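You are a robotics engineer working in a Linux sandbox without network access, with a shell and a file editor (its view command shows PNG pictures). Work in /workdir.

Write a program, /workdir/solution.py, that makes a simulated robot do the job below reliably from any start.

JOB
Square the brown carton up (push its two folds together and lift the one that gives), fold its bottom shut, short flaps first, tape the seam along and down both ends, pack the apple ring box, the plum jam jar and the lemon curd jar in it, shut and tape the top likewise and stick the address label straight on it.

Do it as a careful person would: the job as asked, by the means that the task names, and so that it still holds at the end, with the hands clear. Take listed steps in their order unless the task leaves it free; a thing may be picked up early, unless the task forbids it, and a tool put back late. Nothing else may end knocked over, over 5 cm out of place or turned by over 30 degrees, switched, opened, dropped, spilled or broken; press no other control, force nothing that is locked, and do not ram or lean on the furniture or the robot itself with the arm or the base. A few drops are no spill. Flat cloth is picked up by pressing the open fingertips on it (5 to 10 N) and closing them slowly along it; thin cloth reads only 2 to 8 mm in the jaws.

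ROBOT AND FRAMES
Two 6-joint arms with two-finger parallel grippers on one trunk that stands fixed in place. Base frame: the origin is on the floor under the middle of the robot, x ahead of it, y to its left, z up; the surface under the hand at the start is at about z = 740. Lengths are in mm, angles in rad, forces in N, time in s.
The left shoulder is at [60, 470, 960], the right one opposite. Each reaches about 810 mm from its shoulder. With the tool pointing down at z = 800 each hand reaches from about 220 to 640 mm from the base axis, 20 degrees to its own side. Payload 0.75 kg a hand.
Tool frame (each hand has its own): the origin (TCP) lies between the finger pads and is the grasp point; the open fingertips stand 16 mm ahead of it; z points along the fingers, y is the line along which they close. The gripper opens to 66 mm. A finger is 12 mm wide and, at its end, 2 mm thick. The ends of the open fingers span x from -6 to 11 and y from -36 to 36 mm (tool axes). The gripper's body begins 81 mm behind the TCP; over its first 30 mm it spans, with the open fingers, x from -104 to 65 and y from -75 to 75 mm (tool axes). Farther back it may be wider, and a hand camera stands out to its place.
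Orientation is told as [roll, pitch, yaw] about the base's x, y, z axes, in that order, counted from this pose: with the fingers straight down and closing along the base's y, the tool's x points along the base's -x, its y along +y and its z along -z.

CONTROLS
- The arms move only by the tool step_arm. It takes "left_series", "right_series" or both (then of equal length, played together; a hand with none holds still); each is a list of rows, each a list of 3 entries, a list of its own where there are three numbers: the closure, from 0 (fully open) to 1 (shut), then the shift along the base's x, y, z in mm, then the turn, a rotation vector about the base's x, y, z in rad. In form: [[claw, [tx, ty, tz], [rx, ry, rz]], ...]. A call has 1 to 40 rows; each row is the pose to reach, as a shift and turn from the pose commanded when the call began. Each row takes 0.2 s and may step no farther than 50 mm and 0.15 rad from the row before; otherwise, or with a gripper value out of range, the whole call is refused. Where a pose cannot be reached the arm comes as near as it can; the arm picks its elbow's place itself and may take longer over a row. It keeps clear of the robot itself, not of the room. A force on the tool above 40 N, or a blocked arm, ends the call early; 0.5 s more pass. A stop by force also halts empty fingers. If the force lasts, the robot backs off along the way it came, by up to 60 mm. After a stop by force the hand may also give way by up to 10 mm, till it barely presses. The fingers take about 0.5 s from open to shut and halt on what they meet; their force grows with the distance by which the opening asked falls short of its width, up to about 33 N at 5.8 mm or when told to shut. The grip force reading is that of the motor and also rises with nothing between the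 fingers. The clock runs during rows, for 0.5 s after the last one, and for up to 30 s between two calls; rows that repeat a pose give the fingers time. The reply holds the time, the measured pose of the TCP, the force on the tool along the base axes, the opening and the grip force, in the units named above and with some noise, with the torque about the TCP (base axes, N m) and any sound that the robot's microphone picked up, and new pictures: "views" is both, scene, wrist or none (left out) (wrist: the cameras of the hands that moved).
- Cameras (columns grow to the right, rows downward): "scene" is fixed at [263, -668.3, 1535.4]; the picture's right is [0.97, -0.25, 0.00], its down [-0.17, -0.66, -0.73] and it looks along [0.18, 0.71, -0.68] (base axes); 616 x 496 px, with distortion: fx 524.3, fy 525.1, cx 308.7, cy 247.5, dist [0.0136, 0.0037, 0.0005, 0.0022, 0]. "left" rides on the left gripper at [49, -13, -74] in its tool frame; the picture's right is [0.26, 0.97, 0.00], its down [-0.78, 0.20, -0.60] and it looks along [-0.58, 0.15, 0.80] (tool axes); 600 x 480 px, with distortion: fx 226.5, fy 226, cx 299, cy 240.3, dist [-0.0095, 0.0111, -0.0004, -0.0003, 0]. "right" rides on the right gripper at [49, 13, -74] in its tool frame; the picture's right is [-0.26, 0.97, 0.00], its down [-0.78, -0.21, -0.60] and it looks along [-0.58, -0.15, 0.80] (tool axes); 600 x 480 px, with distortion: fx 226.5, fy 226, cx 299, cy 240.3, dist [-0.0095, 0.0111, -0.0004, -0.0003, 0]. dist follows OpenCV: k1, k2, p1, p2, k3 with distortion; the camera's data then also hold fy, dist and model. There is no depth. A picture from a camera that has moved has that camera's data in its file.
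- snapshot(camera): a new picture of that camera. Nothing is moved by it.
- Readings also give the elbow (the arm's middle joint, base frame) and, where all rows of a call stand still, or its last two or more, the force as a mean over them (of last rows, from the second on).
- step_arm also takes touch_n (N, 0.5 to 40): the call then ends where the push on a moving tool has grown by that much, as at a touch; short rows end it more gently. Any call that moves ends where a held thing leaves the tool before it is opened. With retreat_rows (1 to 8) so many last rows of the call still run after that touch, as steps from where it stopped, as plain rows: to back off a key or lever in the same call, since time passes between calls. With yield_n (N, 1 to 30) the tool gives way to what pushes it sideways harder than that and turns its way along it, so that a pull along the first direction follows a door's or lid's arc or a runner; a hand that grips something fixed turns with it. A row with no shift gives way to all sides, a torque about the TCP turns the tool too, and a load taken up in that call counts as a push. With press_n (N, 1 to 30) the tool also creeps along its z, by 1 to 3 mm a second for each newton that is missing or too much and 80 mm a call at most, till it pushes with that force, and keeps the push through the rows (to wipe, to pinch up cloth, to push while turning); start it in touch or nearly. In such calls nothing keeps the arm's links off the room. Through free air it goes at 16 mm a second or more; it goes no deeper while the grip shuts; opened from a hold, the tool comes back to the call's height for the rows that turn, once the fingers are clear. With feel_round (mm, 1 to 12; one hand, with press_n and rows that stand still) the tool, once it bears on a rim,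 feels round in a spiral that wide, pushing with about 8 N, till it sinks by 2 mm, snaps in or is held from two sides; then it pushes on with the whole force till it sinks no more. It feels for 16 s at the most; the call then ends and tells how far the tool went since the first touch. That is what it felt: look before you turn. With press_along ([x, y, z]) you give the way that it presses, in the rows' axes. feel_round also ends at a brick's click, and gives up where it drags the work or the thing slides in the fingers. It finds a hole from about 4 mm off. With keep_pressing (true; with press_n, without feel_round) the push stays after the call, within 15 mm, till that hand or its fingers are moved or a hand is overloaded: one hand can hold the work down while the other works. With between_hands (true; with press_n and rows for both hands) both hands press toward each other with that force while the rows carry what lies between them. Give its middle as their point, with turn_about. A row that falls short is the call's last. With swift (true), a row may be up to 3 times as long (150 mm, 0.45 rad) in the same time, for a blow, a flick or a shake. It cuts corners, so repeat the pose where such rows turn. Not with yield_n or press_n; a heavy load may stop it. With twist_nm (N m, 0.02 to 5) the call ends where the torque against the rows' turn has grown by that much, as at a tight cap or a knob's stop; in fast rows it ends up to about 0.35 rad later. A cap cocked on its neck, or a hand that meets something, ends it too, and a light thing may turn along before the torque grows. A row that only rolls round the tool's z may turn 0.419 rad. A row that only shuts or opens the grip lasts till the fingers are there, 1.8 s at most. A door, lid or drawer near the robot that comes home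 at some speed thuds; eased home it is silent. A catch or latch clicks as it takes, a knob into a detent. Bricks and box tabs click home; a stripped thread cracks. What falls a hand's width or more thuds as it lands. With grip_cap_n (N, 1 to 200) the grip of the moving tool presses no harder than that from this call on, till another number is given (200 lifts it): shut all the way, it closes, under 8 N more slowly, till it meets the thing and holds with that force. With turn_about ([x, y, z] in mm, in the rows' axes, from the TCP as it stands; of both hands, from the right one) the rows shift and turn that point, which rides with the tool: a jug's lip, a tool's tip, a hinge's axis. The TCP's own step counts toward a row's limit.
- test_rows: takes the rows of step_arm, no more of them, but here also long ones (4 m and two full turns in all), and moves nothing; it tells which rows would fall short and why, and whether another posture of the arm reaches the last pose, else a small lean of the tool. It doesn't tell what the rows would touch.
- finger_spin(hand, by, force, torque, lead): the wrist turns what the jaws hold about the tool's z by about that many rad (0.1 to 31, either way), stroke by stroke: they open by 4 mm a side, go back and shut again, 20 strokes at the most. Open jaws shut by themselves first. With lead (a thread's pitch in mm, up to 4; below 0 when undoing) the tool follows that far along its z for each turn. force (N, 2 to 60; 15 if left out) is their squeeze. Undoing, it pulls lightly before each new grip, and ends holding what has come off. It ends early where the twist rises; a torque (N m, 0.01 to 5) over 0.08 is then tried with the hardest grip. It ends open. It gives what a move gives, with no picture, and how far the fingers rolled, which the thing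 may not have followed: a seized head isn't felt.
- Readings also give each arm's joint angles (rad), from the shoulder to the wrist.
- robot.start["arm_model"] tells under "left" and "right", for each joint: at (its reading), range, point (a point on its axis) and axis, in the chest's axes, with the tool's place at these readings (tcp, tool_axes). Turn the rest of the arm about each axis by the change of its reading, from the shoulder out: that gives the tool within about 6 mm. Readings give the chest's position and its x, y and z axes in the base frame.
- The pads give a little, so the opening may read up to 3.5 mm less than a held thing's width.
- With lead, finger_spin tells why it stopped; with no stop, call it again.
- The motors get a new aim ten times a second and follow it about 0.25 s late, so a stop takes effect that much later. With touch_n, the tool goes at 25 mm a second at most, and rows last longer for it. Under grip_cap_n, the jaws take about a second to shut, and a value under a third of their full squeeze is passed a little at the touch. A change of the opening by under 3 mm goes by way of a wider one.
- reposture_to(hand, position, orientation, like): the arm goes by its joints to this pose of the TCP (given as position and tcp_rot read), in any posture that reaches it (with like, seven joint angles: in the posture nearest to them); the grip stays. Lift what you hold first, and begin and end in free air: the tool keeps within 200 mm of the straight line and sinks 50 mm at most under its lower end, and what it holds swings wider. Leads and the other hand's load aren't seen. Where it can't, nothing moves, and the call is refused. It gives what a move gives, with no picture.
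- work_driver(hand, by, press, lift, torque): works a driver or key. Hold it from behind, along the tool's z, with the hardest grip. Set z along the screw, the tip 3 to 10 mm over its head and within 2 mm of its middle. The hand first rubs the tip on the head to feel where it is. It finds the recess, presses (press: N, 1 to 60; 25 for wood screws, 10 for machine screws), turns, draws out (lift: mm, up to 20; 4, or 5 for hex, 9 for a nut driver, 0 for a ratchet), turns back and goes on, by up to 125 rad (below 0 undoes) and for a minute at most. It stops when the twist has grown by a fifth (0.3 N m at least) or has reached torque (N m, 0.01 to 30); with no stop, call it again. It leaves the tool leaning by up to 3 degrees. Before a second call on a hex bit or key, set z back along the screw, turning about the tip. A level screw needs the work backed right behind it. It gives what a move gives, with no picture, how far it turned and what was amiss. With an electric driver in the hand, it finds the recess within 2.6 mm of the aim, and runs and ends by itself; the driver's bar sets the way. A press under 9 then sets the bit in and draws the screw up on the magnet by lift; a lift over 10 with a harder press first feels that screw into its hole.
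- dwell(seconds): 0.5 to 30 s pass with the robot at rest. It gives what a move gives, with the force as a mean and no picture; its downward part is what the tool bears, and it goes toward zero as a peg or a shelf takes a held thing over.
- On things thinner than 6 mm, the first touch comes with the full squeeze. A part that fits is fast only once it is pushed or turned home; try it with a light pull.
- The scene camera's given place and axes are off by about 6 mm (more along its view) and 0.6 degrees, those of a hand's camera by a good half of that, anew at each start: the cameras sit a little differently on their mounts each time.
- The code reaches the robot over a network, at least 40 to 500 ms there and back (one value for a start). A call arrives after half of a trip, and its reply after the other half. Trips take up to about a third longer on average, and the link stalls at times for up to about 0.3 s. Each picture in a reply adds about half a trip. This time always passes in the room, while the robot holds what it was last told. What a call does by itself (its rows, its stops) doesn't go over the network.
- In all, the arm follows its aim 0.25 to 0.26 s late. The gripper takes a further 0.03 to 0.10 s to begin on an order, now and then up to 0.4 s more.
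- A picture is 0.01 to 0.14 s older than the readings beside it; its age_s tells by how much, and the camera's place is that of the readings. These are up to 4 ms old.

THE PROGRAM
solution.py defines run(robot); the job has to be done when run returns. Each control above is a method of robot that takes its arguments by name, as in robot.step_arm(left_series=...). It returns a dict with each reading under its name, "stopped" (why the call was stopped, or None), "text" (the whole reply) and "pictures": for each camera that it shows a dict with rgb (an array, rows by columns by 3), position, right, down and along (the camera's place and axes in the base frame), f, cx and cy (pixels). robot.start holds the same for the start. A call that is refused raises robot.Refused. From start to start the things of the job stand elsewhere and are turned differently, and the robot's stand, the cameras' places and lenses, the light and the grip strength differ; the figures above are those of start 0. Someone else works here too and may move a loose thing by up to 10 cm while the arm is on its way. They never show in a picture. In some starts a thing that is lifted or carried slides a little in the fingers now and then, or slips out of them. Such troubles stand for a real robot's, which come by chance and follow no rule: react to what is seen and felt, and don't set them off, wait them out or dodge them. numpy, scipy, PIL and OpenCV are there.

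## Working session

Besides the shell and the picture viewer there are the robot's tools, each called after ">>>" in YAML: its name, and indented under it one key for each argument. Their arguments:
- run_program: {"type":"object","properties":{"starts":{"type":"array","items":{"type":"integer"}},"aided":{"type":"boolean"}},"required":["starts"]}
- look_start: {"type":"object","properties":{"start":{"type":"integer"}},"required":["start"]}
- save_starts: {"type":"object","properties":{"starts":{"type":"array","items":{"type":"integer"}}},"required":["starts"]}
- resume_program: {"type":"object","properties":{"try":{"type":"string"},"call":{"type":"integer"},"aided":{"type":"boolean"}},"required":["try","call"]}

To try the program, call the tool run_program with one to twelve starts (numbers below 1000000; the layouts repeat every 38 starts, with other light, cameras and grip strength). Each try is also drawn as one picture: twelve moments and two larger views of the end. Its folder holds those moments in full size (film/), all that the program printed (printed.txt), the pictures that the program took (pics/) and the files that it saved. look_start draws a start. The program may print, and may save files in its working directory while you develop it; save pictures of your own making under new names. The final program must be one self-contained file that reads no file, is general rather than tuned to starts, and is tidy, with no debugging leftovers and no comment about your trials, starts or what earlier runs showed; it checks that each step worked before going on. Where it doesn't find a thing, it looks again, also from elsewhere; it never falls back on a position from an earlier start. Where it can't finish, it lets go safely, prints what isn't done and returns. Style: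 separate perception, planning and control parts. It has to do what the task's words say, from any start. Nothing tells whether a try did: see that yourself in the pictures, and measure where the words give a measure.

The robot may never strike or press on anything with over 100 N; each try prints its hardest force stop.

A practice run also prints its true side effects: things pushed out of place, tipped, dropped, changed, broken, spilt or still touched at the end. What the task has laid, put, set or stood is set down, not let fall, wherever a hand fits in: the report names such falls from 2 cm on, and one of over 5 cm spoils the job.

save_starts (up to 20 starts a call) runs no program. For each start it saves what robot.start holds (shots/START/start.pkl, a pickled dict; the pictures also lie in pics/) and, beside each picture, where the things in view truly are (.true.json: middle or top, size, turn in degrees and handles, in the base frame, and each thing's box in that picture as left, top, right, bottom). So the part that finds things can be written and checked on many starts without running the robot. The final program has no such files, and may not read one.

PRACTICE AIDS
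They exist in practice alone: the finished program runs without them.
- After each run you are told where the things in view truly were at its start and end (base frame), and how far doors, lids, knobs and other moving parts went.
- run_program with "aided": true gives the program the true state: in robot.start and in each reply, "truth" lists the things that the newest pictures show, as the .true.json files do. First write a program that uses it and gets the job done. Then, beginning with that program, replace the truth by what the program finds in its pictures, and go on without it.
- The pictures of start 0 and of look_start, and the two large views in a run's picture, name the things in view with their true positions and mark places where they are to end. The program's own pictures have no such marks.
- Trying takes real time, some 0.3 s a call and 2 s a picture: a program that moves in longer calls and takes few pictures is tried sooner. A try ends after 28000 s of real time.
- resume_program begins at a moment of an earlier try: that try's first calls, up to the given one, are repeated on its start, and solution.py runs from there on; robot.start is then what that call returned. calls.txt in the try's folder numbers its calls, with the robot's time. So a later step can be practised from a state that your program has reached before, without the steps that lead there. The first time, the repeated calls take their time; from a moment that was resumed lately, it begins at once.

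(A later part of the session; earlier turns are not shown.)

```bash
cd /workdir; cat src/0_geometry.py src/1_view.py
```

```text
"""Erect a carton, tape its bottom, pack it, tape its top and label it.

Parts: geometry, perception (what is where), planning (poses and routes),
control (talking to the robot) and the job's steps.  Lengths are in mm,
forces in N and angles in degrees, except joint angles, which are in rad.
"""
import itertools
from collections import namedtuple

import cv2
import numpy as np
from scipy.ndimage import map_coordinates
from scipy.optimize import least_squares
from scipy.spatial.transform import Rotation


class Trouble(Exception):
    """A step did not work."""


class Unreachable(Trouble):
    """The arm cannot get there."""


class Stopped(Trouble):
    """The robot ended a move early."""


# =============================================================================
# Geometry
# =============================================================================

LEFT, RIGHT = HANDS = ("left", "right")
X, Y, Z = np.eye(3)
ZERO = np.zeros(3)
FLAT = X + Y
DOWN = np.diag([-1.0, 1.0, -1.0])
FINGERTIP = np.array([2.75, 0.0, 16.0])    # middle of the fingers' ends, tool frame
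TABLE, MAT = 740.0, 742.0

Pose = namedtuple("Pose", "p R")
Box = namedtuple("Box", "centre half R")


def vec(*numbers):
    return np.array(numbers, float)


def unit(v):
    return np.asarray(v, float) / np.linalg.norm(v)


def unit_rows(v):
    return v / (np.linalg.norm(v, axis=-1, keepdims=True) + 1e-9)


def norm(v):
    return float(np.linalg.norm(v))


def sin(degrees):
    return np.sin(np.radians(degrees))


def cos(degrees):
    return np.cos(np.radians(degrees))


def spin(vector):
    """Matrix of a rotation vector."""
    return cv2.Rodrigues(np.asarray(vector, float).reshape(3, 1).copy())[0]


def spin_of(R):
    """Rotation vector of a matrix."""
    return Rotation.from_matrix(R).as_rotvec()


def turn(axis, degrees):
    return spin(axis * np.radians(degrees))


def heading(degrees):
    return vec(cos(degrees), sin(degrees), 0)


def azimuth(v):
    return float(np.degrees(np.arctan2(v[1], v[0])))


def wrapped(degrees, period=360):
    return (degrees + period / 2) % period - period / 2


def level(p, z):
    """The point at height z above or below p."""
    return vec(p[0], p[1], z)


def lean(toward, tilt):
    """Tool axes with the fingers down, tilted toward a heading and closing across it."""
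    z, y = toward * sin(tilt) - Z * cos(tilt), np.cross(Z, toward)
    return np.column_stack([np.cross(y, z), y, z])


def tip(p, R):
    """Pose that puts the end of the tool's axis at p."""
    return Pose(p - R[:, 2] * FINGERTIP[2], R)


def moved(pose, shift):
    return Pose(pose.p + shift, pose.R)


def between(a, b, share):
    return Pose(a.p + (b.p - a.p) * share, spin(spin_of(b.R @ a.R.T) * share) @ a.R)


def box(centre, size, yaw=0):
    return Box(np.asarray(centre, float), vec(*size) / 2, turn(Z, yaw))


def slab(x0, x1, y0, y1, top):
    return box(vec(x0 + x1, y0 + y1, top) / 2, (x1 - x0, y1 - y0, top))


def about(axis, angle):
    """Rotation about y (axis 1) or z (axis 2), for one angle or an array of them."""
    i, j = (0, 1) if axis == 2 else (2, 0)
    R = np.zeros(np.shape(angle) + (3, 3))
    R[..., axis, axis] = 1
    R[..., i, i] = R[..., j, j] = np.cos(angle)
    R[..., j, i] = np.sin(angle)
    R[..., i, j] = -R[..., j, i]
    return R


class Chain:
    """Kinematics of one arm: joint readings to the tool's pose and back."""

    LOW = vec(-3.054, -1.815, 0.035, -3.054, -1.833, -3.054)
    HIGH = vec(3.054, 1.222, 3.107, 3.054, 2.199, 3.054)
    UPPER_ARM, FOREARM, HAND = vec(60, 0, 300), 300.0, 200.0

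    def __init__(self, hand, offsets=np.zeros(6), shift=ZERO):
        self.sign = -1 if hand == LEFT else 1
        self.offsets = offsets
        self.shoulder = vec(60, -470 * self.sign, 960) + shift

    def links(self, q):
        """Elbow, wrist, tool centre and tool axes, for one posture or an array of them."""
        q = np.moveaxis(q + self.offsets, -1, 0)
        upper = about(2, self.sign * q[0]) @ about(1, q[1])
        fore = upper @ about(1, q[2])
        R = fore @ about(2, self.sign * q[3]) @ about(1, q[4]) @ about(2, self.sign * q[5])
        elbow = self.shoulder + upper @ self.UPPER_ARM
        wrist = elbow + fore[..., 2] * self.FOREARM
        return elbow, wrist, wrist + R[..., 2] * self.HAND, R

    def pose(self, q):
        return Pose(*self.links(q)[2:])

    def solve(self, pose, flipped):
        """Joint readings for a pose with the wrist bent one way or the other, or None."""
        w = pose.p - pose.R[:, 2] * self.HAND - self.shoulder
        upper, crook = norm(self.UPPER_ARM), np.arctan2(self.UPPER_ARM[0], self.UPPER_ARM[2])
        cosine = (w @ w - upper ** 2 - self.FOREARM ** 2) / (2 * upper * self.FOREARM)
        if abs(cosine) > 1:
            return None
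        bend, waist = np.arccos(cosine), np.arctan2(w[1], w[0])
        shoulder = (np.arctan2(np.hypot(w[0], w[1]), w[2]) - crook
                    - np.arctan2(self.FOREARM * np.sin(bend), upper + self.FOREARM * cosine))
        M = (about(2, waist) @ about(1, shoulder + bend + crook)).T @ pose.R
        roll, twist = np.arctan2(M[1, 2], M[0, 2]), np.arctan2(M[2, 1], -M[2, 0])
        pitch = np.arccos(np.clip(M[2, 2], -1, 1))
        if flipped:
            roll, pitch, twist = roll + np.pi, -pitch, twist + np.pi
        q = vec(self.sign * waist, shoulder, bend + crook, self.sign * roll, pitch, self.sign * twist)
        return wrapped(q - self.offsets, 2 * np.pi)

    def nearest(self, pose, near):
        found = [q for q in (self.solve(pose, False), self.solve(pose, True)) if q is not None]
        return min(found, key=lambda q: np.abs(q - near).sum(), default=None)

    def room(self, q):
        """How far a posture is from the nearest joint limit."""
        return -1.0 if q is None else float(min((q - self.LOW).min(), (self.HIGH - q).min()))

    def balls(self, q, hand_balls):
        """Middles and radii of balls that cover the arm and its hand."""
        elbow, wrist, p, R = self.links(np.atleast_2d(q))
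        k = np.linspace(0, 1, 7)[:, None]
        middles = np.concatenate([self.shoulder + k[3:6] * (elbow - self.shoulder)[:, None],
                                  elbow[:, None] + k * (wrist - elbow)[:, None],
                                  p[:, None] + hand_balls[:, :3] @ R.transpose(0, 2, 1)], axis=1)
        return middles, np.r_[np.full(10, 38.0), hand_balls[:, 3]]


def gripper_balls(hand, gap):
    """Balls (x, y, z, radius; tool frame) that cover a gripper and its cameras."""
    half = gap / 2
    balls = [(0, 0, -180, 30), (0, 0, -140, 30), (0, 0, -100, 30), (-80, 0, -120, 33),
             (-45, 0, -118, 20), (52, -13 if hand == LEFT else 13, -79, 19)]
    for s in (1, -1):
        balls += [(0, 58 * s, -93, 25), (0, 30 * s, -93, 25), (0, (half + 10) * s, -55, 26),
                  (1, (half + 7) * s, -27, 18), (2, (half + 4) * s, -6, 11),
                  (2.7, (half + 1) * s, 10, 6.5)]
    return np.array(balls, float)


def distances(points, thing):
    """Signed distances of points from a box."""
    out = np.abs((points - thing.centre) @ thing.R) - thing.half
    return np.linalg.norm(np.maximum(out, 0), axis=-1) + np.minimum(out.max(axis=-1), 0)


# =============================================================================
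# Perception: pictures and calibration
# =============================================================================

def sample(image, uv):
    return map_coordinates(image, [uv[..., 1], uv[..., 0]], order=1, mode="nearest")


class View:
    """A picture, the camera that took it and the balls that cover the arms."""

    def __init__(self, name, picture, blockers, arm=None):
        self.name, self.rgb, self.blockers = name, np.asarray(picture["rgb"]), blockers
        self.K = np.array([[picture["f"], 0, picture["cx"]],
                           [0, picture.get("fy", picture["f"]), picture["cy"]], [0, 0, 1]])
        self.distortion = np.array(picture.get("dist", np.zeros(5)), float)
        u, _, vt = np.linalg.svd(np.column_stack([picture[k] for k in ("right", "down", "along")]))
        self.p, self.R = self.given = Pose(np.array(picture["position"], float), u @ vt)
        if arm:
            p, R = arm.read_pose
            self.q, self.given = arm.q, Pose((self.p - p) @ R, R.T @ self.R)

    def corrected(self, errors):
        """Place the camera, given the errors of its mount and, before them, of its arm."""
        p, R = self.given.p + errors[-6:-3], spin(errors[-3:]) @ self.given.R
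        if self.name in HANDS:
            self.tool = Chain(self.name, errors[:6], errors[6:9]).pose(self.q)
            p, R = self.tool.p + self.tool.R @ p, self.tool.R @ R
        self.p, self.R = p, R
        return self

    def project(self, points):
        local = (points - self.p) @ self.R
        depth = np.maximum(local[..., 2], 1e-3)
        x, y = local[..., 0] / depth, local[..., 1] / depth
        r2 = np.minimum(x * x + y * y, 4)
        k1, k2, p1, p2, k3 = self.distortion
        gain = 1 + r2 * (k1 + r2 * (k2 + r2 * k3))
        u = x * gain + 2 * p1 * x * y + p2 * (r2 + 2 * x * x)
        v = y * gain + 2 * p2 * x * y + p1 * (r2 + 2 * y * y)
        return np.stack([self.K[0, 0] * u + self.K[0, 2], self.K[1, 1] * v + self.K[1, 2]], axis=-1)

    def rays(self, uv):
        """Directions of pixels in the camera's own axes."""
        xy = cv2.undistortPoints(np.array(uv, float).reshape(-1, 1, 2), self.K, self.distortion)[:, 0]
        return np.column_stack([xy, np.ones(len(xy))])

    def on_plane(self, rays, z):
        d = rays @ self.R.T
        return self.p + d * ((z - self.p[2]) / np.minimum(d[:, 2], -1e-3))[:, None]

    def inside(self, uv, border=2):
        return ((uv > border) & (uv < np.array(self.rgb.shape[1::-1]) - 1 - border)).all(axis=-1)

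    def greenness(self):
        rgb = self.rgb.astype(np.float32)
        return (rgb[..., 1] - rgb[..., 0]) / (rgb.sum(axis=2) + 10)

    def sees(self, points, panels=()):
        """Which points are in the picture and hidden neither by an arm nor by a panel."""
        sight = points - self.p
        far = np.linalg.norm(sight, axis=-1)
        sight = sight / far[..., None]
        seen = self.inside(self.project(points)) & (far * (sight @ self.R[:, 2]) > 20)
        for *middle, radius in self.blockers:
            to_ball = middle - self.p
            if norm(to_ball) > radius:
                along = sight @ to_ball
                seen &= (along < 0) | (along > far) | (to_ball @ to_ball - along ** 2 > radius ** 2)
        for corner, side, other in panels:
            normal = np.cross(side, other)
            along = (corner - self.p) @ normal / (sight @ normal + 1e-9)
            at = (self.p - corner + sight * along[..., None]) @ np.linalg.pinv([side, other])
            seen &= (along < 0) | (along > far - 7) | (np.abs(at - 0.5) > 0.49).any(axis=-1)
        return seen

    def profiles(self, points, tangents, offsets):
        """Pixels of points on edges, the edges' normals and the colours along these."""
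        uv = self.project(points)
        along = self.project(points + tangents) - uv
        along /= np.linalg.norm(along, axis=1, keepdims=True) + 1e-9
        across = along[:, ::-1] * (1, -1)
        outward = self.project(points + np.cross(tangents, Z)) - uv
        across[(outward * across).sum(axis=1) < 0] *= -1
        grid = uv[:, None] + offsets[:, None] * across[:, None]
        image = self.rgb.astype(np.float32)
        colours = sum(cv2.remap(image, np.float32(grid + k * along[:, None]), None, cv2.INTER_LINEAR)
                      for k in (-1.5, 0, 1.5)) / 3
        seen = self.inside(grid).all(axis=1) & ((points - self.p) @ self.R[:, 2] > 25)
        return uv, across, colours, seen


def dotted(a, b, spacing=8):
    """Points along a line, each with the line's direction."""
    a, b = np.asarray(a, float), np.asarray(b, float)
    count = max(2, int(norm(b - a) / spacing + 0.01))
    points = a + (np.arange(count)[:, None] + 0.5) / count * (b - a)
    return np.hstack([points, np.tile(unit(b - a), (count, 1))])


def placed(lines, p, R):
    return np.hstack([p + lines[:, :3] @ R.T, lines[:, 3:] @ R.T])


def peaks(scores, offsets):
    """Place and height of each row's highest score; no height where that is at an end."""
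    best = scores.argmax(axis=1)
    i, row = np.clip(best, 1, scores.shape[1] - 2), np.arange(len(scores))
    before, at, after = scores[row, i - 1], scores[row, i], scores[row, i + 1]
    shift = np.clip(0.5 * (before - after) / np.minimum(before - 2 * at + after, -1e-6), -0.6, 0.6)
    return offsets[i] + shift * (offsets[1] - offsets[0]), np.where(best == i, at, 0)


MAT_HALF = vec(170, 210)
MAT_CORNERS = [vec(170 * a, 210 * b, MAT - 1) for a, b in ((-1, -1), (1, -1), (1, 1), (-1, 1))]
MAT_BORDER = np.vstack([dotted(MAT_CORNERS[i - 1], MAT_CORNERS[i]) for i in range(4)])
MAT_LINES = np.vstack([MAT_BORDER]
                      + [dotted((-153, y, MAT), (153, y, MAT)) for y in range(-175, 176, 50)]
                      + [dotted((x, -193, MAT), (x, 193, MAT)) for x in range(-150, 151, 50)])
FINGER_LINES = np.vstack([dotted((a[0], a[1] * side, 16), (b[0], b[1] * side, 16), 1.2) for side in (1, -1)
                          for a, b in (((1, 33), (7.5, 33)), ((8.5, 35.5), (6.8, 42)))])
ARM_DOUBT = np.r_[np.radians([1, 0.6, 0.6, 2.5, 2.5, 2.5]), [3] * 3, [2.5] * 3, np.radians([0.35] * 3)]
SCENE_DOUBT = np.r_[[6] * 3, np.radians([0.6] * 3)]


def green_outline(view):
    """Rays to where green ends on a lighter ground, and the base axis that each edge faces."""
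    green = cv2.GaussianBlur(view.greenness(), (0, 0), 1.5)
    mask = cv2.morphologyEx(np.uint8(green > 0.05), cv2.MORPH_OPEN, np.ones((4, 4)))
    uv = np.argwhere(mask > cv2.erode(mask, np.ones((3, 3))))[::3, ::-1].astype(float)
    uv = np.vstack([uv, [[0.0, 0.0]]])
    out = -np.stack([sample(g, uv) for g in np.gradient(green)[::-1]], axis=1)
    out *= 3 / (np.linalg.norm(out, axis=1, keepdims=True) + 1e-9)
    light = view.rgb.mean(axis=2)
    rays = view.rays(uv)
    points = view.on_plane(rays, MAT)
    along = (view.on_plane(view.rays(uv + out[:, ::-1] * (1, -1)), MAT) - points)[:, :2]
    facing = along[:, ::-1] * (1, -1) / (np.linalg.norm(along, axis=1, keepdims=True) + 1e-9)
    facing *= np.sign(((view.on_plane(view.rays(uv + out), MAT) - points)[:, :2] * facing)
                      .sum(axis=1, keepdims=True))
    good = (view.inside(uv, 5) & (sample(green, uv - out) > 0.09) & (sample(green, uv + out) < -0.02)
            & (sample(light, uv + out) > sample(light, uv - out)) & (np.abs(facing).max(axis=1) > 0.95))
    return rays[good], np.round(facing[good])


def rough_mat(views):
    """Middle of the green mat, which lies square to the table."""
    green, votes, faces = [], [], []
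    for view in views:
        uv = np.argwhere(view.greenness()[::4, ::4] > 0.1)[:, ::-1] * 4
        rays, facing = green_outline(view)
        if len(uv) and len(rays):
            green.append(view.on_plane(view.rays(uv), MAT)[:, :2])
            votes.append(view.on_plane(rays, MAT)[:, :2] - facing * MAT_HALF)
            faces.append(facing)
    if sum(map(len, votes)) < 40:
        return None
    green, votes, faces = np.vstack(green), np.vstack(votes), np.vstack(faces)
    trials, middle = np.arange(-600, 800, 4.0)[:, None], np.zeros(3)
    for axis in (0, 1):
        covered = (np.abs(green[:, axis] - trials) < MAT_HALF[axis] + 10).mean(axis=1)
        agreed = np.exp(-((votes[faces[:, axis] != 0, axis] - trials) / 12) ** 2).sum(axis=1)
        middle[axis] = trials[np.argmax(covered + 0.3 * agreed / (agreed.max() + 1)), 0]
    return middle


def mat_marks(view, middle, reach):
    """Where the mat's border and grid show: model points, their pixels and their normals."""
    offsets = np.arange(-reach - 3, reach + 3.1, 0.5)
    uv, across, colours, seen = view.profiles(MAT_LINES[:, :3] + middle, MAT_LINES[:, 3:], offsets)
    green = (colours[..., 1] - colours[..., 0]) / (colours.sum(axis=2) + 10)
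    light = np.log(colours.mean(axis=2) + 5)
    red = colours[..., 0] / (colours[..., 0].mean(axis=1, keepdims=True) + 5)
    border = (red[:, 8:-4] - red[:, 4:-8]) / 0.25 * ((green[:, :-12] > 0.07) & (green[:, 12:] < 0))
    line = ((light[:, 6:-6] - np.maximum(light[:, 2:-10], light[:, 10:-2])) / 0.05
            * ((green[:, :-12] > 0.07) & (green[:, 12:] > 0.07)))
    is_border = np.arange(len(uv))[:, None] < len(MAT_BORDER)
    shift, height = peaks(np.where(is_border, border, line), offsets[6:-6])
    good = seen & (height > 1)
    return MAT_LINES[good, :3], (uv + shift[:, None] * across)[good], across[good]


def finger_marks(view):
    """Where the ends of the open fingers show: tool points, their pixels and their normals."""
    if view.name not in HANDS:
        return np.zeros((0, 3)), np.zeros((0, 2)), np.zeros((0, 2))
    lines = placed(FINGER_LINES, *view.tool)
    offsets = np.arange(-11, 11.1, 0.5)
    uv, across, colours, seen = view.profiles(lines[:, :3], lines[:, 3:], offsets)
    light = colours.mean(axis=2)
    step = np.abs(light[:, 4:] - light[:, :-4]) * (light.min(axis=1, keepdims=True) < 70)
    shift, height = peaks(step, offsets[2:-2])
    good = seen & (height > 25)
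    return FINGER_LINES[good, :3], (uv + shift[:, None] * across)[good], across[good]


def softened(miss):
    """Misses, in units of their noise, with less weight for the wide ones."""
    return 0.3 * miss / np.sqrt(np.sqrt(1 + miss ** 2) * (1 + np.abs(miss) / 4))


def calibrate(views, middle):
    """Fit the errors of arms and cameras, and the mat's place, to pictures of the mat.

    Returns the errors by camera, the mat's middle and each picture's count of fitting marks.
    """
    parts = {"scene": slice(2, 8), LEFT: slice(8, 23), RIGHT: slice(23, 38)}
    doubt = np.r_[40, 40, SCENE_DOUBT, ARM_DOUBT, ARM_DOUBT]

    def place(x):
        for view in views:
            view.corrected((x * doubt)[parts[view.name]])
        return middle + np.r_[x[:2] * doubt[:2], 0]

    def improve(x, misses, noise):
        def cost(x):
            centre = place(x)
            miss = np.concatenate([misses(i, view, centre) for i, view in enumerate(views)]) / noise
            return np.r_[softened(miss), x]
        return least_squares(cost, x, max_nfev=8).x

    def off_outline(i, view, centre):
        rays, facing = outlines[i]
        return ((view.on_plane(rays, MAT) - centre)[:, :2] * facing - np.abs(facing) * MAT_HALF).sum(axis=1)

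    def off_marks(i, view, centre):
        points, uv, across = marks[i]
        return ((view.project(points + centre) - uv) * across).sum(axis=1)

    def off_marks_and_fingers(i, view, centre):
        points, uv, across = fingers[i]
        off = (view.project(view.tool.p + points @ view.tool.R.T) - uv) * across if len(uv) else uv
        return np.r_[off_marks(i, view, centre), 0.4 * off.sum(axis=1)]

    x = np.zeros(len(doubt))
    centre = place(x)
    found = [green_outline(view) for view in views]
    for gate in (90, 25, 8):
        outlines = found
        near = [np.abs(off_outline(i, view, centre)) < gate for i, view in enumerate(views)]
        outlines = [(rays[k], facing[k]) for (rays, facing), k in zip(found, near)]
        x = improve(x, off_outline, gate / 6)
        centre = place(x)
    for reach in (4, 2):
        marks = [mat_marks(view, centre, reach) for view in views]
        fingers = [finger_marks(view) for view in views]
        x = improve(x, off_marks_and_fingers, reach / 8)
        centre = place(x)
    counts = [int((np.abs(off_marks(i, view, centre)) < 0.5).sum()) for i, view in enumerate(views)]
    return {name: (x * doubt)[part] for name, part in parts.items()}, centre, counts
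```

```bash
cd /workdir; cat src/2_things.py
```

```text
# =============================================================================
# Perception: things
# =============================================================================

Fit = namedtuple("Fit", "x share count")    # with the share and the count of edge points found
Kind = namedtuple("Kind", "size top yaws patches lines")


def outline(*corners, spacing=6):
    return np.vstack([dotted(corners[i - 1], corners[i], spacing) for i in range(len(corners))])


def rectangle(x0, x1, y0, y1, z, spacing=6):
    return outline((x0, y0, z), (x1, y0, z), (x1, y1, z), (x0, y1, z), spacing=spacing)


def circle(x, y, z, radius, spacing=4):
    angles = np.linspace(0, 360, int(2 * np.pi * radius / spacing), endpoint=False)
    return np.array([[*(vec(x, y, z) + radius * heading(a)), *heading(a + 90)] for a in angles])


def tints(view):
    """How well each pixel has each of the colours by which things are told apart."""
    def ramp(value, none, full):
        return np.clip((value - none) / (full - none), 0, 1)

    rgb = cv2.GaussianBlur(view.rgb, (3, 3), 0).astype(np.float32)
    light = rgb.sum(axis=2)
    r, g, b = np.moveaxis(rgb, 2, 0) / (light + 10)
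    light /= np.percentile(light[::8, ::8], 85)
    return {"green": ramp(g - r, 0.01, 0.06) * ramp(g - b, 0, 0.03),
            "purple": ramp(np.minimum(r, b) - g, 0.02, 0.08),
            "yellow": ramp(g - b, 0.17, 0.24) * ramp(r - g, 0.16, 0.11),
            "blue": ramp(b - r, 0.04, 0.12),
            "pale": ramp(light, 0.55, 0.8) * ramp(r - b, 0.15, 0.09),
            "dark": ramp(light, 0.6, 0.45) * ramp(r - b, 0.15, 0.09) * ramp(g - r, 0.09, 0.05)}


def jar(colour):
    return Kind((54, 54, 70), 810, [0], [(colour, 1.3, 0, 0, 34, 34), (colour, -0.8, 0, 0, 80, 80)],
                circle(0, 0, 810, 24.3, 3))


APPLES, JAM, CURD = GOODS = ("apple ring box", "plum jam jar", "lemon curd jar")
FLAT_CARTON, GUN, LABEL = "flat carton", "tape gun", "address label"
GUN_HEIGHT = 769.5
ROLLER = vec(139, -50.5, 0)    # the gun's axes: along the handle, away from the roller's side, across
GUN_LINES = np.vstack([circle(34, 10, 24.2, 53.6), circle(34, 10, 24.2, 36.2), circle(139, -50.5, 25.3, 12),
                       rectangle(-154.4, -26, -26.4, -5.6, 13.6, 4)])
KINDS = {    # patches: colour, weight, middle and size on the thing's top
    JAM: jar("purple"),
    CURD: jar("yellow"),
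    APPLES: Kind((115, 50, 62), 802, range(-90, 90, 6),
                 [("pale", 0.5, 0, 0, 98, 26), ("green", -0.3, 0, 0, 98, 26),
                  ("green", 0.3, 0, 21, 112, 7), ("green", 0.3, 0, -21, 112, 7)],
                 np.vstack([rectangle(-57, 57, -24.5, 24.5, 802), rectangle(-52, 52, -15.5, 15.5, 802)])),
    LABEL: Kind((114, 76, 75), 815, range(-66, 67, 6),
                [("pale", 0.5, 0, 0, 110, 72), ("dark", 0.2, 70, 0, 18, 100),
                 ("dark", 0.15, 26, 49, 100, 14), ("dark", 0.15, 26, -49, 100, 14)],
                rectangle(-57, 57, -38, 38, 815, 4)),
    GUN: Kind((307, 125, 58), 792, range(-180, 180, 6),
              [("blue", 0.5, 34, 10, 50, 50), ("blue", 0.5, -90, -16, 116, 16)],
              placed(GUN_LINES, Z * GUN_HEIGHT, np.eye(3))),
    FLAT_CARTON: Kind((370, 256, 13), 752, range(-138, -41, 3), [],
                      np.vstack([dotted((x0, y0 * side, z), (x1, y1 * side, z)) for side in (1, -1)
                                 for x0, y0, x1, y1, z in (
                                     (-187, 0, -187, 44, 751), (187, 0, 187, 48, 754),
                                     (-183, 50, -183, 124, 751), (183, 52, 183, 128, 755),
                                     (-183, 124, -28, 124, 753), (-22, 128, 183, 128, 755),
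                                     (-27.5, 50, -27.5, 124, 754), (-22.5, 52, -22.5, 128, 755))])),
}


def from_above(views, z, middle, half, grain):
    """The tints on a level square, as a mean over the views, and the points that they belong to."""
    steps = np.arange(-half, half + 1, grain)
    points = level(middle, z) + steps[:, None, None] * X + steps[None, :, None] * Y
    sums, weights = {}, 0
    for view in views:
        uv = np.float32(view.project(points))
        weight = view.sees(points) * (view.K[0, 0] / np.linalg.norm(points - view.p, axis=2)
                                      * np.clip(unit_rows(view.p - points)[..., 2], 0, 1) ** 2)
        weights = weights + weight
        for name, image in tints(view).items():
            sums[name] = sums.get(name, 0) + weight * cv2.remap(image, uv, None, cv2.INTER_LINEAR)
    return {name: total / (weights + 0.01) for name, total in sums.items()}, weights > 0, points


def best_match(layers, patches, yaws, points):
    """Place (x, y, yaw) and score of the best match of coloured patches to a view from above."""
    grain = points[1, 0, 0] - points[0, 0, 0]
    reach = max(np.hypot(abs(x) + length / 2, abs(y) + width / 2) for _, _, x, y, length, width in patches)
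    steps = np.arange(-int(reach / grain), int(reach / grain) + 1) * grain
    best = (None, -1)
    for yaw in yaws:
        u, v = (steps[:, None] * d[0] + steps[None, :] * d[1] for d in (heading(yaw), heading(yaw + 90)))
        score = 0
        for colour, weight, x, y, length, width in patches:
            kernel = (np.clip((length / 2 - abs(u - x)) / grain + 0.5, 0, 1)
                      * np.clip((width / 2 - abs(v - y)) / grain + 0.5, 0, 1))
            score = score + cv2.filter2D(layers[colour], -1, kernel * weight / kernel.sum(),
                                         borderType=cv2.BORDER_CONSTANT)
        at = np.unravel_index(score.argmax(), score.shape)
        best = max(best, (np.r_[points[at][:2], yaw], score[at]), key=lambda option: option[1])
    return best


def shades(rgb):
    """Colours on a scale on which a change of hue counts more than one of light."""
    logs = np.log(np.float32(rgb) + 12)
    light = logs.mean(axis=-1, keepdims=True)
    return 2 * logs - 1.3 * light


def slide(views, lines, panels, x, span, yaw_span):
    """The place (x, y, yaw) near x at which a model's edges lie best on the pictures' edges."""
    steps = np.linspace(-span, span, 21)
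    turns = np.linspace(-yaw_span, yaw_span, 11) if yaw_span else [0]
    shifts = (steps[:, None, None] * X + steps[None, :, None] * Y).reshape(-1, 1, 3)
    pivot, scores = level(x, 0), np.zeros((len(turns), len(shifts)))
    for view in views:
        shown = lines[view.sees(lines[:, :3], panels)]
        if len(shown) < 5:
            continue
        shown = shown[::1 + len(shown) // 200]
        along = view.project(shown[:, :3] + shown[:, 3:]) - view.project(shown[:, :3])
        slant = np.round(np.arctan2(along[:, 1], along[:, 0]) / np.radians(30)).astype(int) % 6
        image = cv2.GaussianBlur(shades(view.rgb), (0, 0), 1)
        dv, du = np.gradient(image, axis=(0, 1))
        blur = max(1, span / 14 * view.K[0, 0] / np.median(np.linalg.norm(shown[:, :3] - view.p, axis=1)))
        maps = []
        for a in range(0, 180, 30):
            edge = (np.linalg.norm(dv * cos(a) - du * sin(a), axis=2)
                    - np.linalg.norm(du * cos(a) + dv * sin(a), axis=2))
            edge = np.sqrt(np.clip(edge / 0.08, 0, 1))
            maps.append(np.pad(cv2.GaussianBlur(edge, (0, 0), blur)[1:-1, 1:-1], 1))
        for score, yaw in zip(scores, turns):
            uv = view.project(pivot + (shown[:, :3] - pivot) @ turn(Z, yaw).T + shifts)
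            uv = np.clip(np.round(uv), 0, np.array(view.rgb.shape[1::-1]) - 1).astype(int)
            score += np.array(maps)[slant, uv[..., 1], uv[..., 0]].sum(axis=1)
    i, j = np.unravel_index(scores.argmax(), scores.shape)
    return x + np.r_[shifts[j, 0, :2], turns[i], np.zeros(len(x) - 3)] if scores.any() else x


def edge_marks(view, lines, panels, reach):
    """Which of a model's edge points are in view and show as edges, with their pixels and normals."""
    offsets = np.arange(-reach - 1.5, reach + 1.6, 0.5)
    uv, across, colours, seen = view.profiles(lines[:, :3], lines[:, 3:], offsets)
    seen &= view.sees(lines[:, :3], panels)
    colours, offsets = shades(colours), offsets[2:-2]
    step = np.linalg.norm(colours[:, 4:] - colours[:, :-4], axis=2)
    shift, height = peaks(step * (1 - 0.3 * (offsets / offsets[-1]) ** 2), offsets)
    found = seen & (height > 0.06)
    return seen, found, (uv + shift[:, None] * across)[found], across[found]


def fit(views, model, start, doubt, reaches=(4, 2.5, 1.5)):
    """Fit a model, which gives edges and hiding panels for its parameters, to the pictures."""
    def misses(x):
        points = model(x)[0][:, :3]
        return np.concatenate([((view.project(points[found]) - uv) * across).sum(axis=1) / noise
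                               for view, noise, (_, found, uv, across) in zip(views, noises, marks)])

    x = start = np.asarray(start, float)
    noises = [0.5 + 0.5 * view.K[0, 0] / norm(model(x)[0][:, :3].mean(axis=0) - view.p) for view in views]
    for reach in reaches:
        marks = [edge_marks(view, *model(x), reach * noise) for view, noise in zip(views, noises)]
        x = start + doubt * least_squares(lambda d: np.r_[softened(misses(start + d * doubt) * 5 / reach), d],
                                          (x - start) / doubt, max_nfev=6).x
    count = int((np.abs(misses(x)) < 1).sum())
    return Fit(x, count / max(1, sum(seen.sum() for seen, *_ in marks)), count)


def find(views, name, middle, half, mat=None):
    """Place (x, y, yaw) of a thing that rests within half of a middle, or None."""
    def model(x):
        return placed(kind.lines, level(x, 0), turn(Z, x[2])), ()

    kind = KINDS[name]
    layers, seen, points = from_above(views, kind.top, middle, half + max(kind.size) / 2, 3 + half // 150)
    patches = kind.patches
    if name == FLAT_CARTON:
        on_mat = (np.abs(points - mat)[..., :2] < MAT_HALF - 8).all(axis=2)
        layers["cover"] = seen * (on_mat * (1 - layers["green"]) - layers["green"])
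        patches = [("cover", 1, 0, 0, 370, 254)]
    x, score = best_match(layers, patches, kind.yaws, points)
    if score < 0.45:
        return None
    x = slide(views, *model(x), x, 12, 5 * (len(kind.yaws) > 1))
    found = fit(views, model, x, vec(10, 10, 5))
    return found.x if found.share > 0.4 and found.count > 20 else None


class Carton(namedtuple("Carton", "x y yaw skew rolls bottom top")):
    """The opened carton after some quarter rolls: 0 lying, 1 bottom up, 2 lying, 3 upright.

    Each end's flaps are "open" (in line with the walls), "shut" or None (anywhere between).
    """

    LONG, SHORT, FLAP = 107.0, 81.5, 80.0    # from the middle to the walls; a flap's length

    @property
    def e(self):
        return heading(self.yaw)

    @property
    def n(self):
        return heading(self.yaw + 90)

    @property
    def middle(self):
        return vec(self.x, self.y, (850, 870.5, 850, 792)[self.rolls])

    @property
    def rim(self):
        """The middle between the creases of the upper long flaps."""
        return self.middle + Z * 48

    @property
    def solid(self):
        lines = self.model()[0]
        local = (lines[:, :3] - self.middle) @ turn(Z, self.yaw)
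        low, high = local.min(axis=0), local.max(axis=0)
        high[2] += self.FLAP * ((self.bottom if self.rolls == 1 else self.top) is None)
        return box(self.middle + turn(Z, self.yaw) @ (low + high) / 2, high - low + 4, self.yaw)

    def model(self):
        """Edges, and panels that hide edges."""
        long, short = (X, heading(90 + self.skew)) if self.rolls % 2 else (heading(self.skew), Y)
        lines, panels = [], []
        for (along, half, out, away, crease), side in itertools.product(
                ((long, self.LONG, short, self.SHORT, 48), (short, self.SHORT, long, self.LONG, 44)), (1, -1)):
            face, edge = out * side * (away + 1.5), along * (half - 4.3)
            corner = face + along * (half + 1) * side * np.sign(np.cross(along, out)[2])
            lines.append(dotted(corner - Z * 44, corner + Z * 44))
            ends = []
            for end, flaps in ((Z, self.bottom), (-Z, self.top)):
                ends.append(end * (crease + self.FLAP * (flaps == "open")))
                if flaps == "open":
                    lines += [dotted(face + edge * k + end * (crease + 3), face + edge * k + ends[-1])
                              for k in (1, -1)]
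                    lines.append(dotted(*(out * side * (away + 0.5) + edge * k + ends[-1] for k in (1, -1))))
                elif flaps == "shut":
                    lines.append(dotted(*(out * side * (away + 0.8) + edge * k + end * (crease + 2.3)
                                          for k in (1, -1))))
                    panels.append([end * crease - along * half, along * half * 2, out * side * away])
            panels.append([out * side * away - along * half + ends[1], along * half * 2, ends[0] - ends[1]])
        R = turn(Z, self.yaw) @ turn(Y, 90 * (self.rolls - 1))
        return (placed(np.vstack(lines), self.middle, R),
                np.array(panels) @ R.T + np.array([self.middle, ZERO, ZERO]))


def find_carton(views, carton, span):
    """The carton near where it is thought to be, and how well it fits the pictures."""
    def model(x):
        return Carton(*x, *carton[4:]).model()

    x = np.array(carton[:4], float)
    for reach in (span, span / 4) if span > 40 else (span,):
        x = slide(views, *model(x), x, reach, 3 + reach / 4)
    found = fit(views, model, x, vec(10, 10, 5, 6), (5, 4, 2.5, 1.5))
    return Carton(*found.x, *carton[4:]), found


def find_in_hand(view, lines, expected):
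    """Pose, in the tool frame, of a thing in the hand that took the picture, or None."""
    def pose(x):
        R = spin(np.radians(x[3:]))
        return Pose(R @ expected.p + x[:3], R @ expected.R)

    def model(x):
        return placed(placed(lines, *pose(x)), *view.tool), ()

    found = fit([view], model, np.zeros(6), vec(4, 1.5, 4, 3, 8, 3), (14, 8, 4, 2, 1.5))
    return pose(found.x) if found.share > 0.5 and found.count > 20 else None
```

```bash
cd /workdir; cat src/3_route.py src/4_plan.py
```

```text
# =============================================================================
# Planning: routes
# =============================================================================

REACH = vec(500, 450, 350, 200, 200, 110)    # mm of hand travel for a rad of each joint
STRAIGHT_WRIST = 0.22                        # nearer to a straight wrist, poses are shunned
PLATFORM = slab(-300, 195, -600, 600, 835)


class Space:
    """Clearance of one arm's postures from boxes and from the other arm."""

    def __init__(self, chain, hand_balls, boxes, other=None):
        self.chain, self.hand_balls, self.boxes, self.other = chain, hand_balls, boxes, other

    def among(self, boxes):
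        """The same arm among other boxes, with the other arm out of the way."""
        return Space(self.chain, self.hand_balls, boxes)

    def clearance(self, postures):
        middles, radii = self.chain.balls(postures, self.hand_balls)
        foot = box(level(self.chain.shoulder, 900), (170, 170, 210))
        clear = np.minimum((distances(middles[:, 7:], foot) - radii[7:]).min(axis=1),
                           (2.8 - np.atleast_2d(postures)[:, 2]) * 200)
        for thing in [PLATFORM] + self.boxes:
            clear = np.minimum(clear, (distances(middles, thing) - radii).min(axis=1))
        if self.other is not None:
            apart = np.linalg.norm(middles[:, :, None] - self.other[0], axis=3)
            clear = np.minimum(clear, (apart - radii[:, None] - self.other[1] - 10).min(axis=(1, 2)))
        return clear

    def bend_for(self, poses, margin, bends=(False, True)):
        """The first bend of the wrist (flipped or not) with which the poses can be followed, or None."""
        for flipped in bends:
            postures = trace(self.chain, poses, flipped)
            if postures is not None and self.clearance(postures).min() >= margin:
                return flipped
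        return None

    def route(self, start, end, margin, seed=0):
        """Postures to pass; the margin tapers off toward ends that have less."""
        at_ends = np.minimum(self.clearance(np.array([start, end])) - 1, margin)

        def free(a, b):
            line = np.linspace(a, b, 2 + int(length([a, b]) / 12))
            needed = [c + 0.12 * np.linalg.norm((line - q) * REACH, axis=1)
                      for c, q in zip(at_ends, (start, end))]
            return (self.clearance(line) >= np.minimum(margin, np.minimum(*needed))).all()

        if free(start, end):
            return [end]
        random = np.random.default_rng(seed)
        for spread in (50, 100, 160, 240, 300):
            shares = random.choice([0, 0, 0.25, 0.5, 0.75, 1, 1], (160, 1))
            vias = start + (end - start) * shares + random.normal(size=(160, 6)) * spread / REACH
            vias = [q for q, c in zip(vias, self.clearance(vias))
                    if c > margin and self.chain.room(q) > 0.15 and abs(q[4]) > STRAIGHT_WRIST
                    and (q[4] * start[4] > 0 or q[4] * end[4] > 0)]
            ways = [[start, a, b, end] for a, b in itertools.product(
                [q for q in vias if free(start, q)], [q for q in vias if free(q, end)])]
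            for way in sorted(ways, key=length)[:120]:
                if np.count_nonzero(np.diff(np.sign([q[4] for q in way]))) < 2 and free(*way[1:3]):
                    return way[2:] if way[1] is way[2] else way[1:]
        raise Unreachable("no free route")


def length(postures):
    return sum(norm((a - b) * REACH) for a, b in zip(postures, postures[1:]))


def trace(chain, poses, flipped, step=25):
    """Postures along straight lines through poses, or None if the arm cannot follow them."""
    line = poses[:1]
    for a, b in zip(poses, poses[1:]):
        count = 1 + int(max(norm(b.p - a.p), 150 * norm(spin_of(b.R @ a.R.T))) / step)
        line += [between(a, b, (i + 1) / count) for i in range(count)]
    postures = []
    for pose in line:
        q = chain.solve(pose, flipped)
        if (chain.room(q) < 0.05 or abs(q[4]) < STRAIGHT_WRIST
                or (postures and np.abs(q - postures[-1]).max() > 1)):
            return None
        postures.append(q)
    return np.array(postures)


# =============================================================================
# Planning: poses
# =============================================================================

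EYE = vec(49, 0, -74)    # a hand's camera, tool frame


def viewpoint(eye, target, roll):
    """Pose that shows the target in the half of the picture that the fingers leave free."""
    z = unit(target - eye)
    y = unit(np.cross(heading(roll), z))
    R = np.column_stack([np.cross(y, z), y, z]) @ turn(Y, 10)
    return Pose(eye - R @ EYE, R)


def viewpoints(space, target, distance, tilts, sides=range(0, 360, 30), flipped=False):
    """Reachable, free postures that look at a target from several sides: (posture, pose)."""
    found = []
    for tilt, side, roll in itertools.product(tilts, sides, range(0, 360, 30)):
        eye = target + distance * (heading(side) * sin(tilt) + Z * cos(tilt))
        pose = viewpoint(eye, target, roll)
        q = space.chain.solve(pose, flipped)
        if space.chain.room(q) > 0.12 and abs(q[4]) > 0.4:
            found.append((q, pose))
    clear = space.clearance(np.array([q for q, _ in found])) if found else []
    return [option for option, c in zip(found, clear) if c > 35]


def varied(options, start, count):
    """Some of the options (posture, pose) that differ the most, in a short order."""
    chosen = [min(options, key=lambda o: length([o[0], start]))]
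    while len(chosen) < count:
        chosen.append(max(options, key=lambda o: min(norm((o[0] - c[0]) * (3, 3, 3, 1.2, 1.5, 0.7))
                                                     for c in chosen)))
    return min(itertools.permutations(chosen), key=lambda way: length([start] + [q for q, _ in way]))


class Scene:
    """What is known of the table: the mat, the loose things' places (x, y, yaw) and the carton."""

    def __init__(self, mat):
        self.mat, self.places, self.carton = mat, {}, None

    @property
    def edge(self):
        """The table's near edge."""
        return self.mat[0] - 202

    def spot(self, rolls):
        """Place (x, y, yaw) where the hands can work on the carton, clear of the goods on the table.

        For taping it is turned, which keeps the right wrist from coming straight.
        """
        if not any(name in self.places for name in GOODS):
            return vec(430, -55, -30)
        return vec(max(392, self.edge + 72), *((-120, 0), (-125, -18), (-120, 0), (-145, 0))[rolls])

    @property
    def furniture(self):
        x, y, _ = self.mat
        leaflet = turn(Y, 36)
        return [slab(self.edge, 1000, -1200, y + 495, MAT), slab(self.edge, 1000, -1200, y - 430, 830),
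                Box(vec(x + 205, y, TABLE) + leaflet @ vec(60, 0, 165), vec(60, 300, 165), leaflet)]

    def solids(self, *without):
        """Boxes round everything but the named things."""
        things = [part for name, place in self.places.items() if name not in without
                  for part in (gun_parts(place) if name == GUN else [solid(name, place)])]
        return self.furniture + things + ([self.carton.solid] if self.carton and "carton" not in without else [])


def solid(name, place):
    length, width, height = KINDS[name].size
    if name == LABEL:
        return box(level(place, 777.5) + heading(place[2]) * 14, (142, 120, 75), place[2])
    return box(level(place, TABLE + height / 2), (length, width, height), place[2])


def gun_parts(place):
    gun = lying_gun(place)
    return [box(gun.p + gun.R @ middle, size, place[2]) for middle, size in
            ((vec(34, 10, -2), (100, 100, 54)), (vec(110, -32, -2), (84, 62, 54)), (vec(-88, -16, -7), (136, 24, 42)))]


def footprint(thing):
    """Points round and in the base of an upright box."""
    grid = [np.linspace(-half, half, 2 + int(half / 10)) for half in thing.half[:2]]
    return level(thing.centre, MAT + 5) + np.array(list(itertools.product(*grid, [0]))) @ thing.R.T


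def apart(thing, others):
    return min((distances(footprint(thing), other).min() for other in others), default=999)


def left_at_fold(p, u, tilt):
    """Pose of the left hand behind its fold, with the lower of its cameras over the carton."""
    R = lean(u, tilt) @ turn(Z, 180)
    return tip(p - R[:, 0] * 2 * FINGERTIP[0], R)


def at_folds(place, back, height):
    """Poses of the left and right hands behind the flat carton's folds."""
    middle, u = level(place, MAT + height), heading(place[2])
    return (left_at_fold(middle - u * (185 + back), u, 14), tip(middle + u * (185 + back), lean(-u, 40)))


def squaring_room(scene, spaces, place):
    """Balls (middles, radii) that the flat carton there and the hands at its folds fill, or None."""
    flat = solid(FLAT_CARTON, place)
    fixed = scene.solids(FLAT_CARTON, *GOODS)[1:]
    points = footprint(flat)
    past_mat = at_folds(place, 0, 0)[0].p[1] - scene.mat[1] - MAT_HALF[1]
    if (points[:, 0].min() < 205 or place[0] < scene.edge + 80 or apart(flat, fixed) < 12
            or -10 < past_mat < 16):    # there the left fingertips would catch on the mat's rim
        return None
    middles, radii = [points], [np.full(len(points), 10)]
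    for hand, high, low in zip(HANDS, at_folds(place, 16, 40), at_folds(place, 6, -3)):
        space = spaces[hand].among(fixed)
        postures = trace(space.chain, [high, low], False)
        if postures is None or space.clearance(postures).min() < 4:
            return None
        balls = space.chain.balls(postures, space.hand_balls)
        middles, radii = middles + list(balls[0]), radii + [balls[1]] * len(postures)
    return np.vstack(middles), np.concatenate(radii)


def hinders(name, place, room, margin):
    return (distances(room[0], solid(name, place)) - room[1]).min() < margin


def plan_squaring(scene, spaces):
    """Where to square the carton with the least moving of things, and the room that this takes."""
    def effort(place):
        return 0 if place is now else 50 + 0.25 * norm((place - now) * (1, 1, 6))

    now, best = scene.places[FLAT_CARTON], (np.inf, None, None)
    options = [vec(x, y, yaw) for x in range(340, 500, 20) for y in range(-280, -30, 15)
               for yaw in (now[2],)]
    for place in [now] + sorted(options, key=effort):
        if effort(place) >= best[0]:
            break
        spare = [ZERO] if place is now else [vec(10, -10, 0), vec(-10, 10, 0)]
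        rooms = [squaring_room(scene, spaces, place + d) for d in spare]
        if all(rooms):
            room = tuple(map(np.concatenate, zip(*rooms)))
            moves = sum(hinders(name, scene.places[name], room, 3) or in_the_way(scene, name, scene.places[name])
                        for name in GOODS)
            best = min(best, (effort(place) + 110 * moves, place, room), key=lambda option: option[0])
    return best[1:]


def squeezing(crease, u, opened, rocked, tilts):
    """Poses at the folds, and the line between them, for a carton that rocks on a crease."""
    left = crease + 210 * (-u * cos(rocked) + Z * sin(rocked))
    right = crease + 160 * (u * cos(opened - rocked) + Z * sin(opened - rocked))
    line = unit(right - left)
    return left_at_fold(left - line * 5, u, tilts[0]), tip(right + line * 4 + Z, lean(-u, tilts[1])), line


def clamping(middle, yaw, roll, half_gap, tilt):
    """Poses of both hands at the long walls; at a roll of 0 the fingertips are side by side."""
    R = turn(Z, yaw) @ turn(Y, roll)
    return {hand: tip(middle + R[:, 1] * half_gap * side, R @ lean(-Y * side, tilt))
            for hand, side in zip(HANDS, (1, -1))}


def steeper_between(a, b):
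    """A pose half way, steep enough for the wrist to stay bent."""
    p, R = between(a, b, 0.5)
    return Pose(p, turn(unit(np.cross(Z, R[:, 2])), 18) @ R)


def behind_flap(crease, inward, radius, angle):
    """Point just outside a flap that is folded inward by an angle."""
    return crease + radius * (Z * cos(angle) + inward * sin(angle)) - 4 * (inward * cos(angle) - Z * sin(angle))


def at_near_flap(carton, angle):
    """Pose of the shut left hand behind the near short flap."""
    crease = carton.rim - carton.e * carton.LONG - carton.n * 20 - Z * 4
    return tip(behind_flap(crease, carton.e, 55, angle), lean(heading(carton.yaw - 15), 56) @ turn(Z, -30))


def at_far_flap(carton, angle, radius=71):
    """Pose of the open right hand with its farther finger behind the far short flap."""
    R = turn(carton.e, np.interp(angle, (20, 60), (20, 10))) @ lean(-carton.n, 0)
    point = behind_flap(carton.rim + carton.e * carton.LONG - carton.n * 20 - Z * 4, -carton.e, radius, angle)
    return tip(point - carton.e * 33 - R[:, 0] * FINGERTIP[0], R)


def at_left_flap(carton, angle, radius):
    """Pose of the open left hand with its lower finger behind the left long flap."""
    R = lean(heading(carton.yaw - 72), 48) @ turn(Z, -90)
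    point = behind_flap(carton.rim + carton.n * 82 - carton.e * 16, -carton.n, radius, angle)
    return tip(point - R[:, 1] * np.sign(R[2, 1]) * 34 - R[:, 0] * FINGERTIP[0], R)


Hold = namedtuple("Hold", "tilt along cant")    # the hand's lean, its place along the box, its lean sideways
PACKING_HOLD = Hold(24, 22, 0)
HOLDS = [Hold(tilt, along, cant) for cant in (0, 12, -12, 22, -22)
         for tilt, along in ((24, 0), (24, -34), (34, -34), (44, -34))]


def grasp(name, place, toward, hold):
    """Pose that grips one of the goods by its top, leaning toward a heading."""
    R = turn(heading(toward), hold.cant) @ lean(heading(toward), hold.tilt)
    top = level(place, KINDS[name].top) + heading(toward) * hold.along * (name == APPLES)
    return Pose(top - Z * 8 - R[:, 0] * FINGERTIP[0], R)


def grasp_headings(scene, space, name, place, hold):
    """Headings with which a hand can take a thing up or set it down, the most reachable first."""
    def crowding(toward):
        postures = trace(space.chain, [moved(grasp(name, place, toward, hold), Z * z) for z in (0, 70)], False)
        if postures is None:
            return None
        clear = space.clearance(postures).min()
        spare = min(space.chain.room(q) for q in postures)
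        return None if clear < 3 else -min(clear, 25) - 100 * min(spare, 0.3) + 5 * abs(postures[0, 5])

    space = space.among(scene.solids(name))
    headings = place[2] + vec(0, 180) if name == APPLES else range(-180, 180, 20)
    scores = {toward: crowding(toward) for toward in headings}
    return sorted((toward for toward in scores if scores[toward] is not None), key=scores.get)


def in_the_way(scene, name, place):
    """Whether a thing there would hinder the work on the carton."""
    x, y, _ = scene.spot(0)
    return apart(solid(name, place), [slab(x - 150, x + 215, -900, y + 122, 900)]) < 0


def free_places(scene, name):
    """Places on the table for one of the goods, out of the way and with room round them."""
    others = scene.solids(name)[2:]
    xs, ys = np.arange(max(scene.edge + 45, 270), 640, 20), np.arange(20, scene.mat[1] + 456, 15)
    for place in itertools.product(xs, ys, range(-90, 90, 30) if name == APPLES else [0]):
        thing = solid(name, place)
        corners = footprint(thing)
        if (corners[:, 0].min() > scene.edge + 12 and corners[:, 1].max() < scene.mat[1] + 483
                and not in_the_way(scene, name, place) and apart(thing, others) > 18):
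            yield vec(*place)


Move = namedtuple("Move", "hand hold start_heading place end_heading")


def plan_move(scene, spaces, name, places):
    """How one hand can take one of the goods to the first of some places that allows it, or None."""
    ways = [(hand, hold, grasp_headings(scene, spaces[hand], name, scene.places[name], hold))
            for hold in HOLDS if name == APPLES or not hold.cant for hand in HANDS]
    ways = [way for way in ways if way[2]][:6]
    for place in places if ways else ():
        for hand, hold, starts in ways:
            ends = grasp_headings(scene, spaces[hand], name, place, hold._replace(cant=0))
            if ends:
                return Move(hand, hold, starts[0], place, ends[0])
    return None


def plan_parking(scene, spaces, name, room=None):
    """A move that takes one of the goods out of the carton's way and of a room, toward the robot."""
    def cost(place):
        return (0.3 * norm((place - scene.places[name])[:2]) + 0.3 * place[0]
                + abs(footprint(solid(name, place))[:, 1].min() - 90))

    return plan_move(scene, spaces, name, (place for place in sorted(free_places(scene, name), key=cost)
                                           if not (room and hinders(name, place, room, 10))))


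def plan_relay(scene, spaces, name):
    """A move that brings one of the goods to where the right hand, with some to spare, can take it."""
    places = sorted(free_places(scene, name), key=lambda place: norm(place[:2] - (310, 60)))
    return plan_move(scene, spaces, name, (
        place for place in places if place[0] < 480 and place[1] < 170
        and all(grasp_headings(scene, spaces[RIGHT], name, place + d, PACKING_HOLD)
                for d in (ZERO, vec(5, 5, 5), vec(0, -5, -5)))))


def in_carton(carton, name, end, side, inward, height):
    """Pose over a thing's place in the carton, tilted so that the hand passes the flaps."""
    tilt = turn(carton.n, -11 * end)
    R = tilt @ lean(carton.n * side, 24)
    resting = 749 + (KINDS[name].size[2] - 8) * cos(11) + 26 * sin(11)
    return Pose(level(carton.middle, resting + height) + carton.e * (34 - inward) * end + carton.n * 35 * side
                - R[:, 0] * FINGERTIP[0], R)


GUN_GRIP = Pose(vec(-41, -16, -6), lean(X, 45) @ turn(Z, 180))    # the tool in the gun's frame


def compose(a, b):
    return Pose(a.p + a.R @ b.p, a.R @ b.R)


def inverse(a):
    return Pose(-a.p @ a.R, a.R.T)


def lying_gun(place):
    return Pose(level(place, GUN_HEIGHT), turn(Z, place[2]))


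def gun_axes(carton, slant):
    """The gun's axes for taping toward the robot, with the handle slanted from the upright."""
    along = turn(carton.n, slant) @ -Z
    return np.column_stack([along, np.cross(-carton.n, along), -carton.n])


def label_grip(free_end, u, pitch, aside):
    """Pose that pinches the free end of a label that points along u; the hand comes from aside."""
    flat = turn(Z, aside) @ lean(u, 90) @ turn(Z, -90)
    return tip(free_end, turn(np.cross(Z, u), pitch) @ flat)
```

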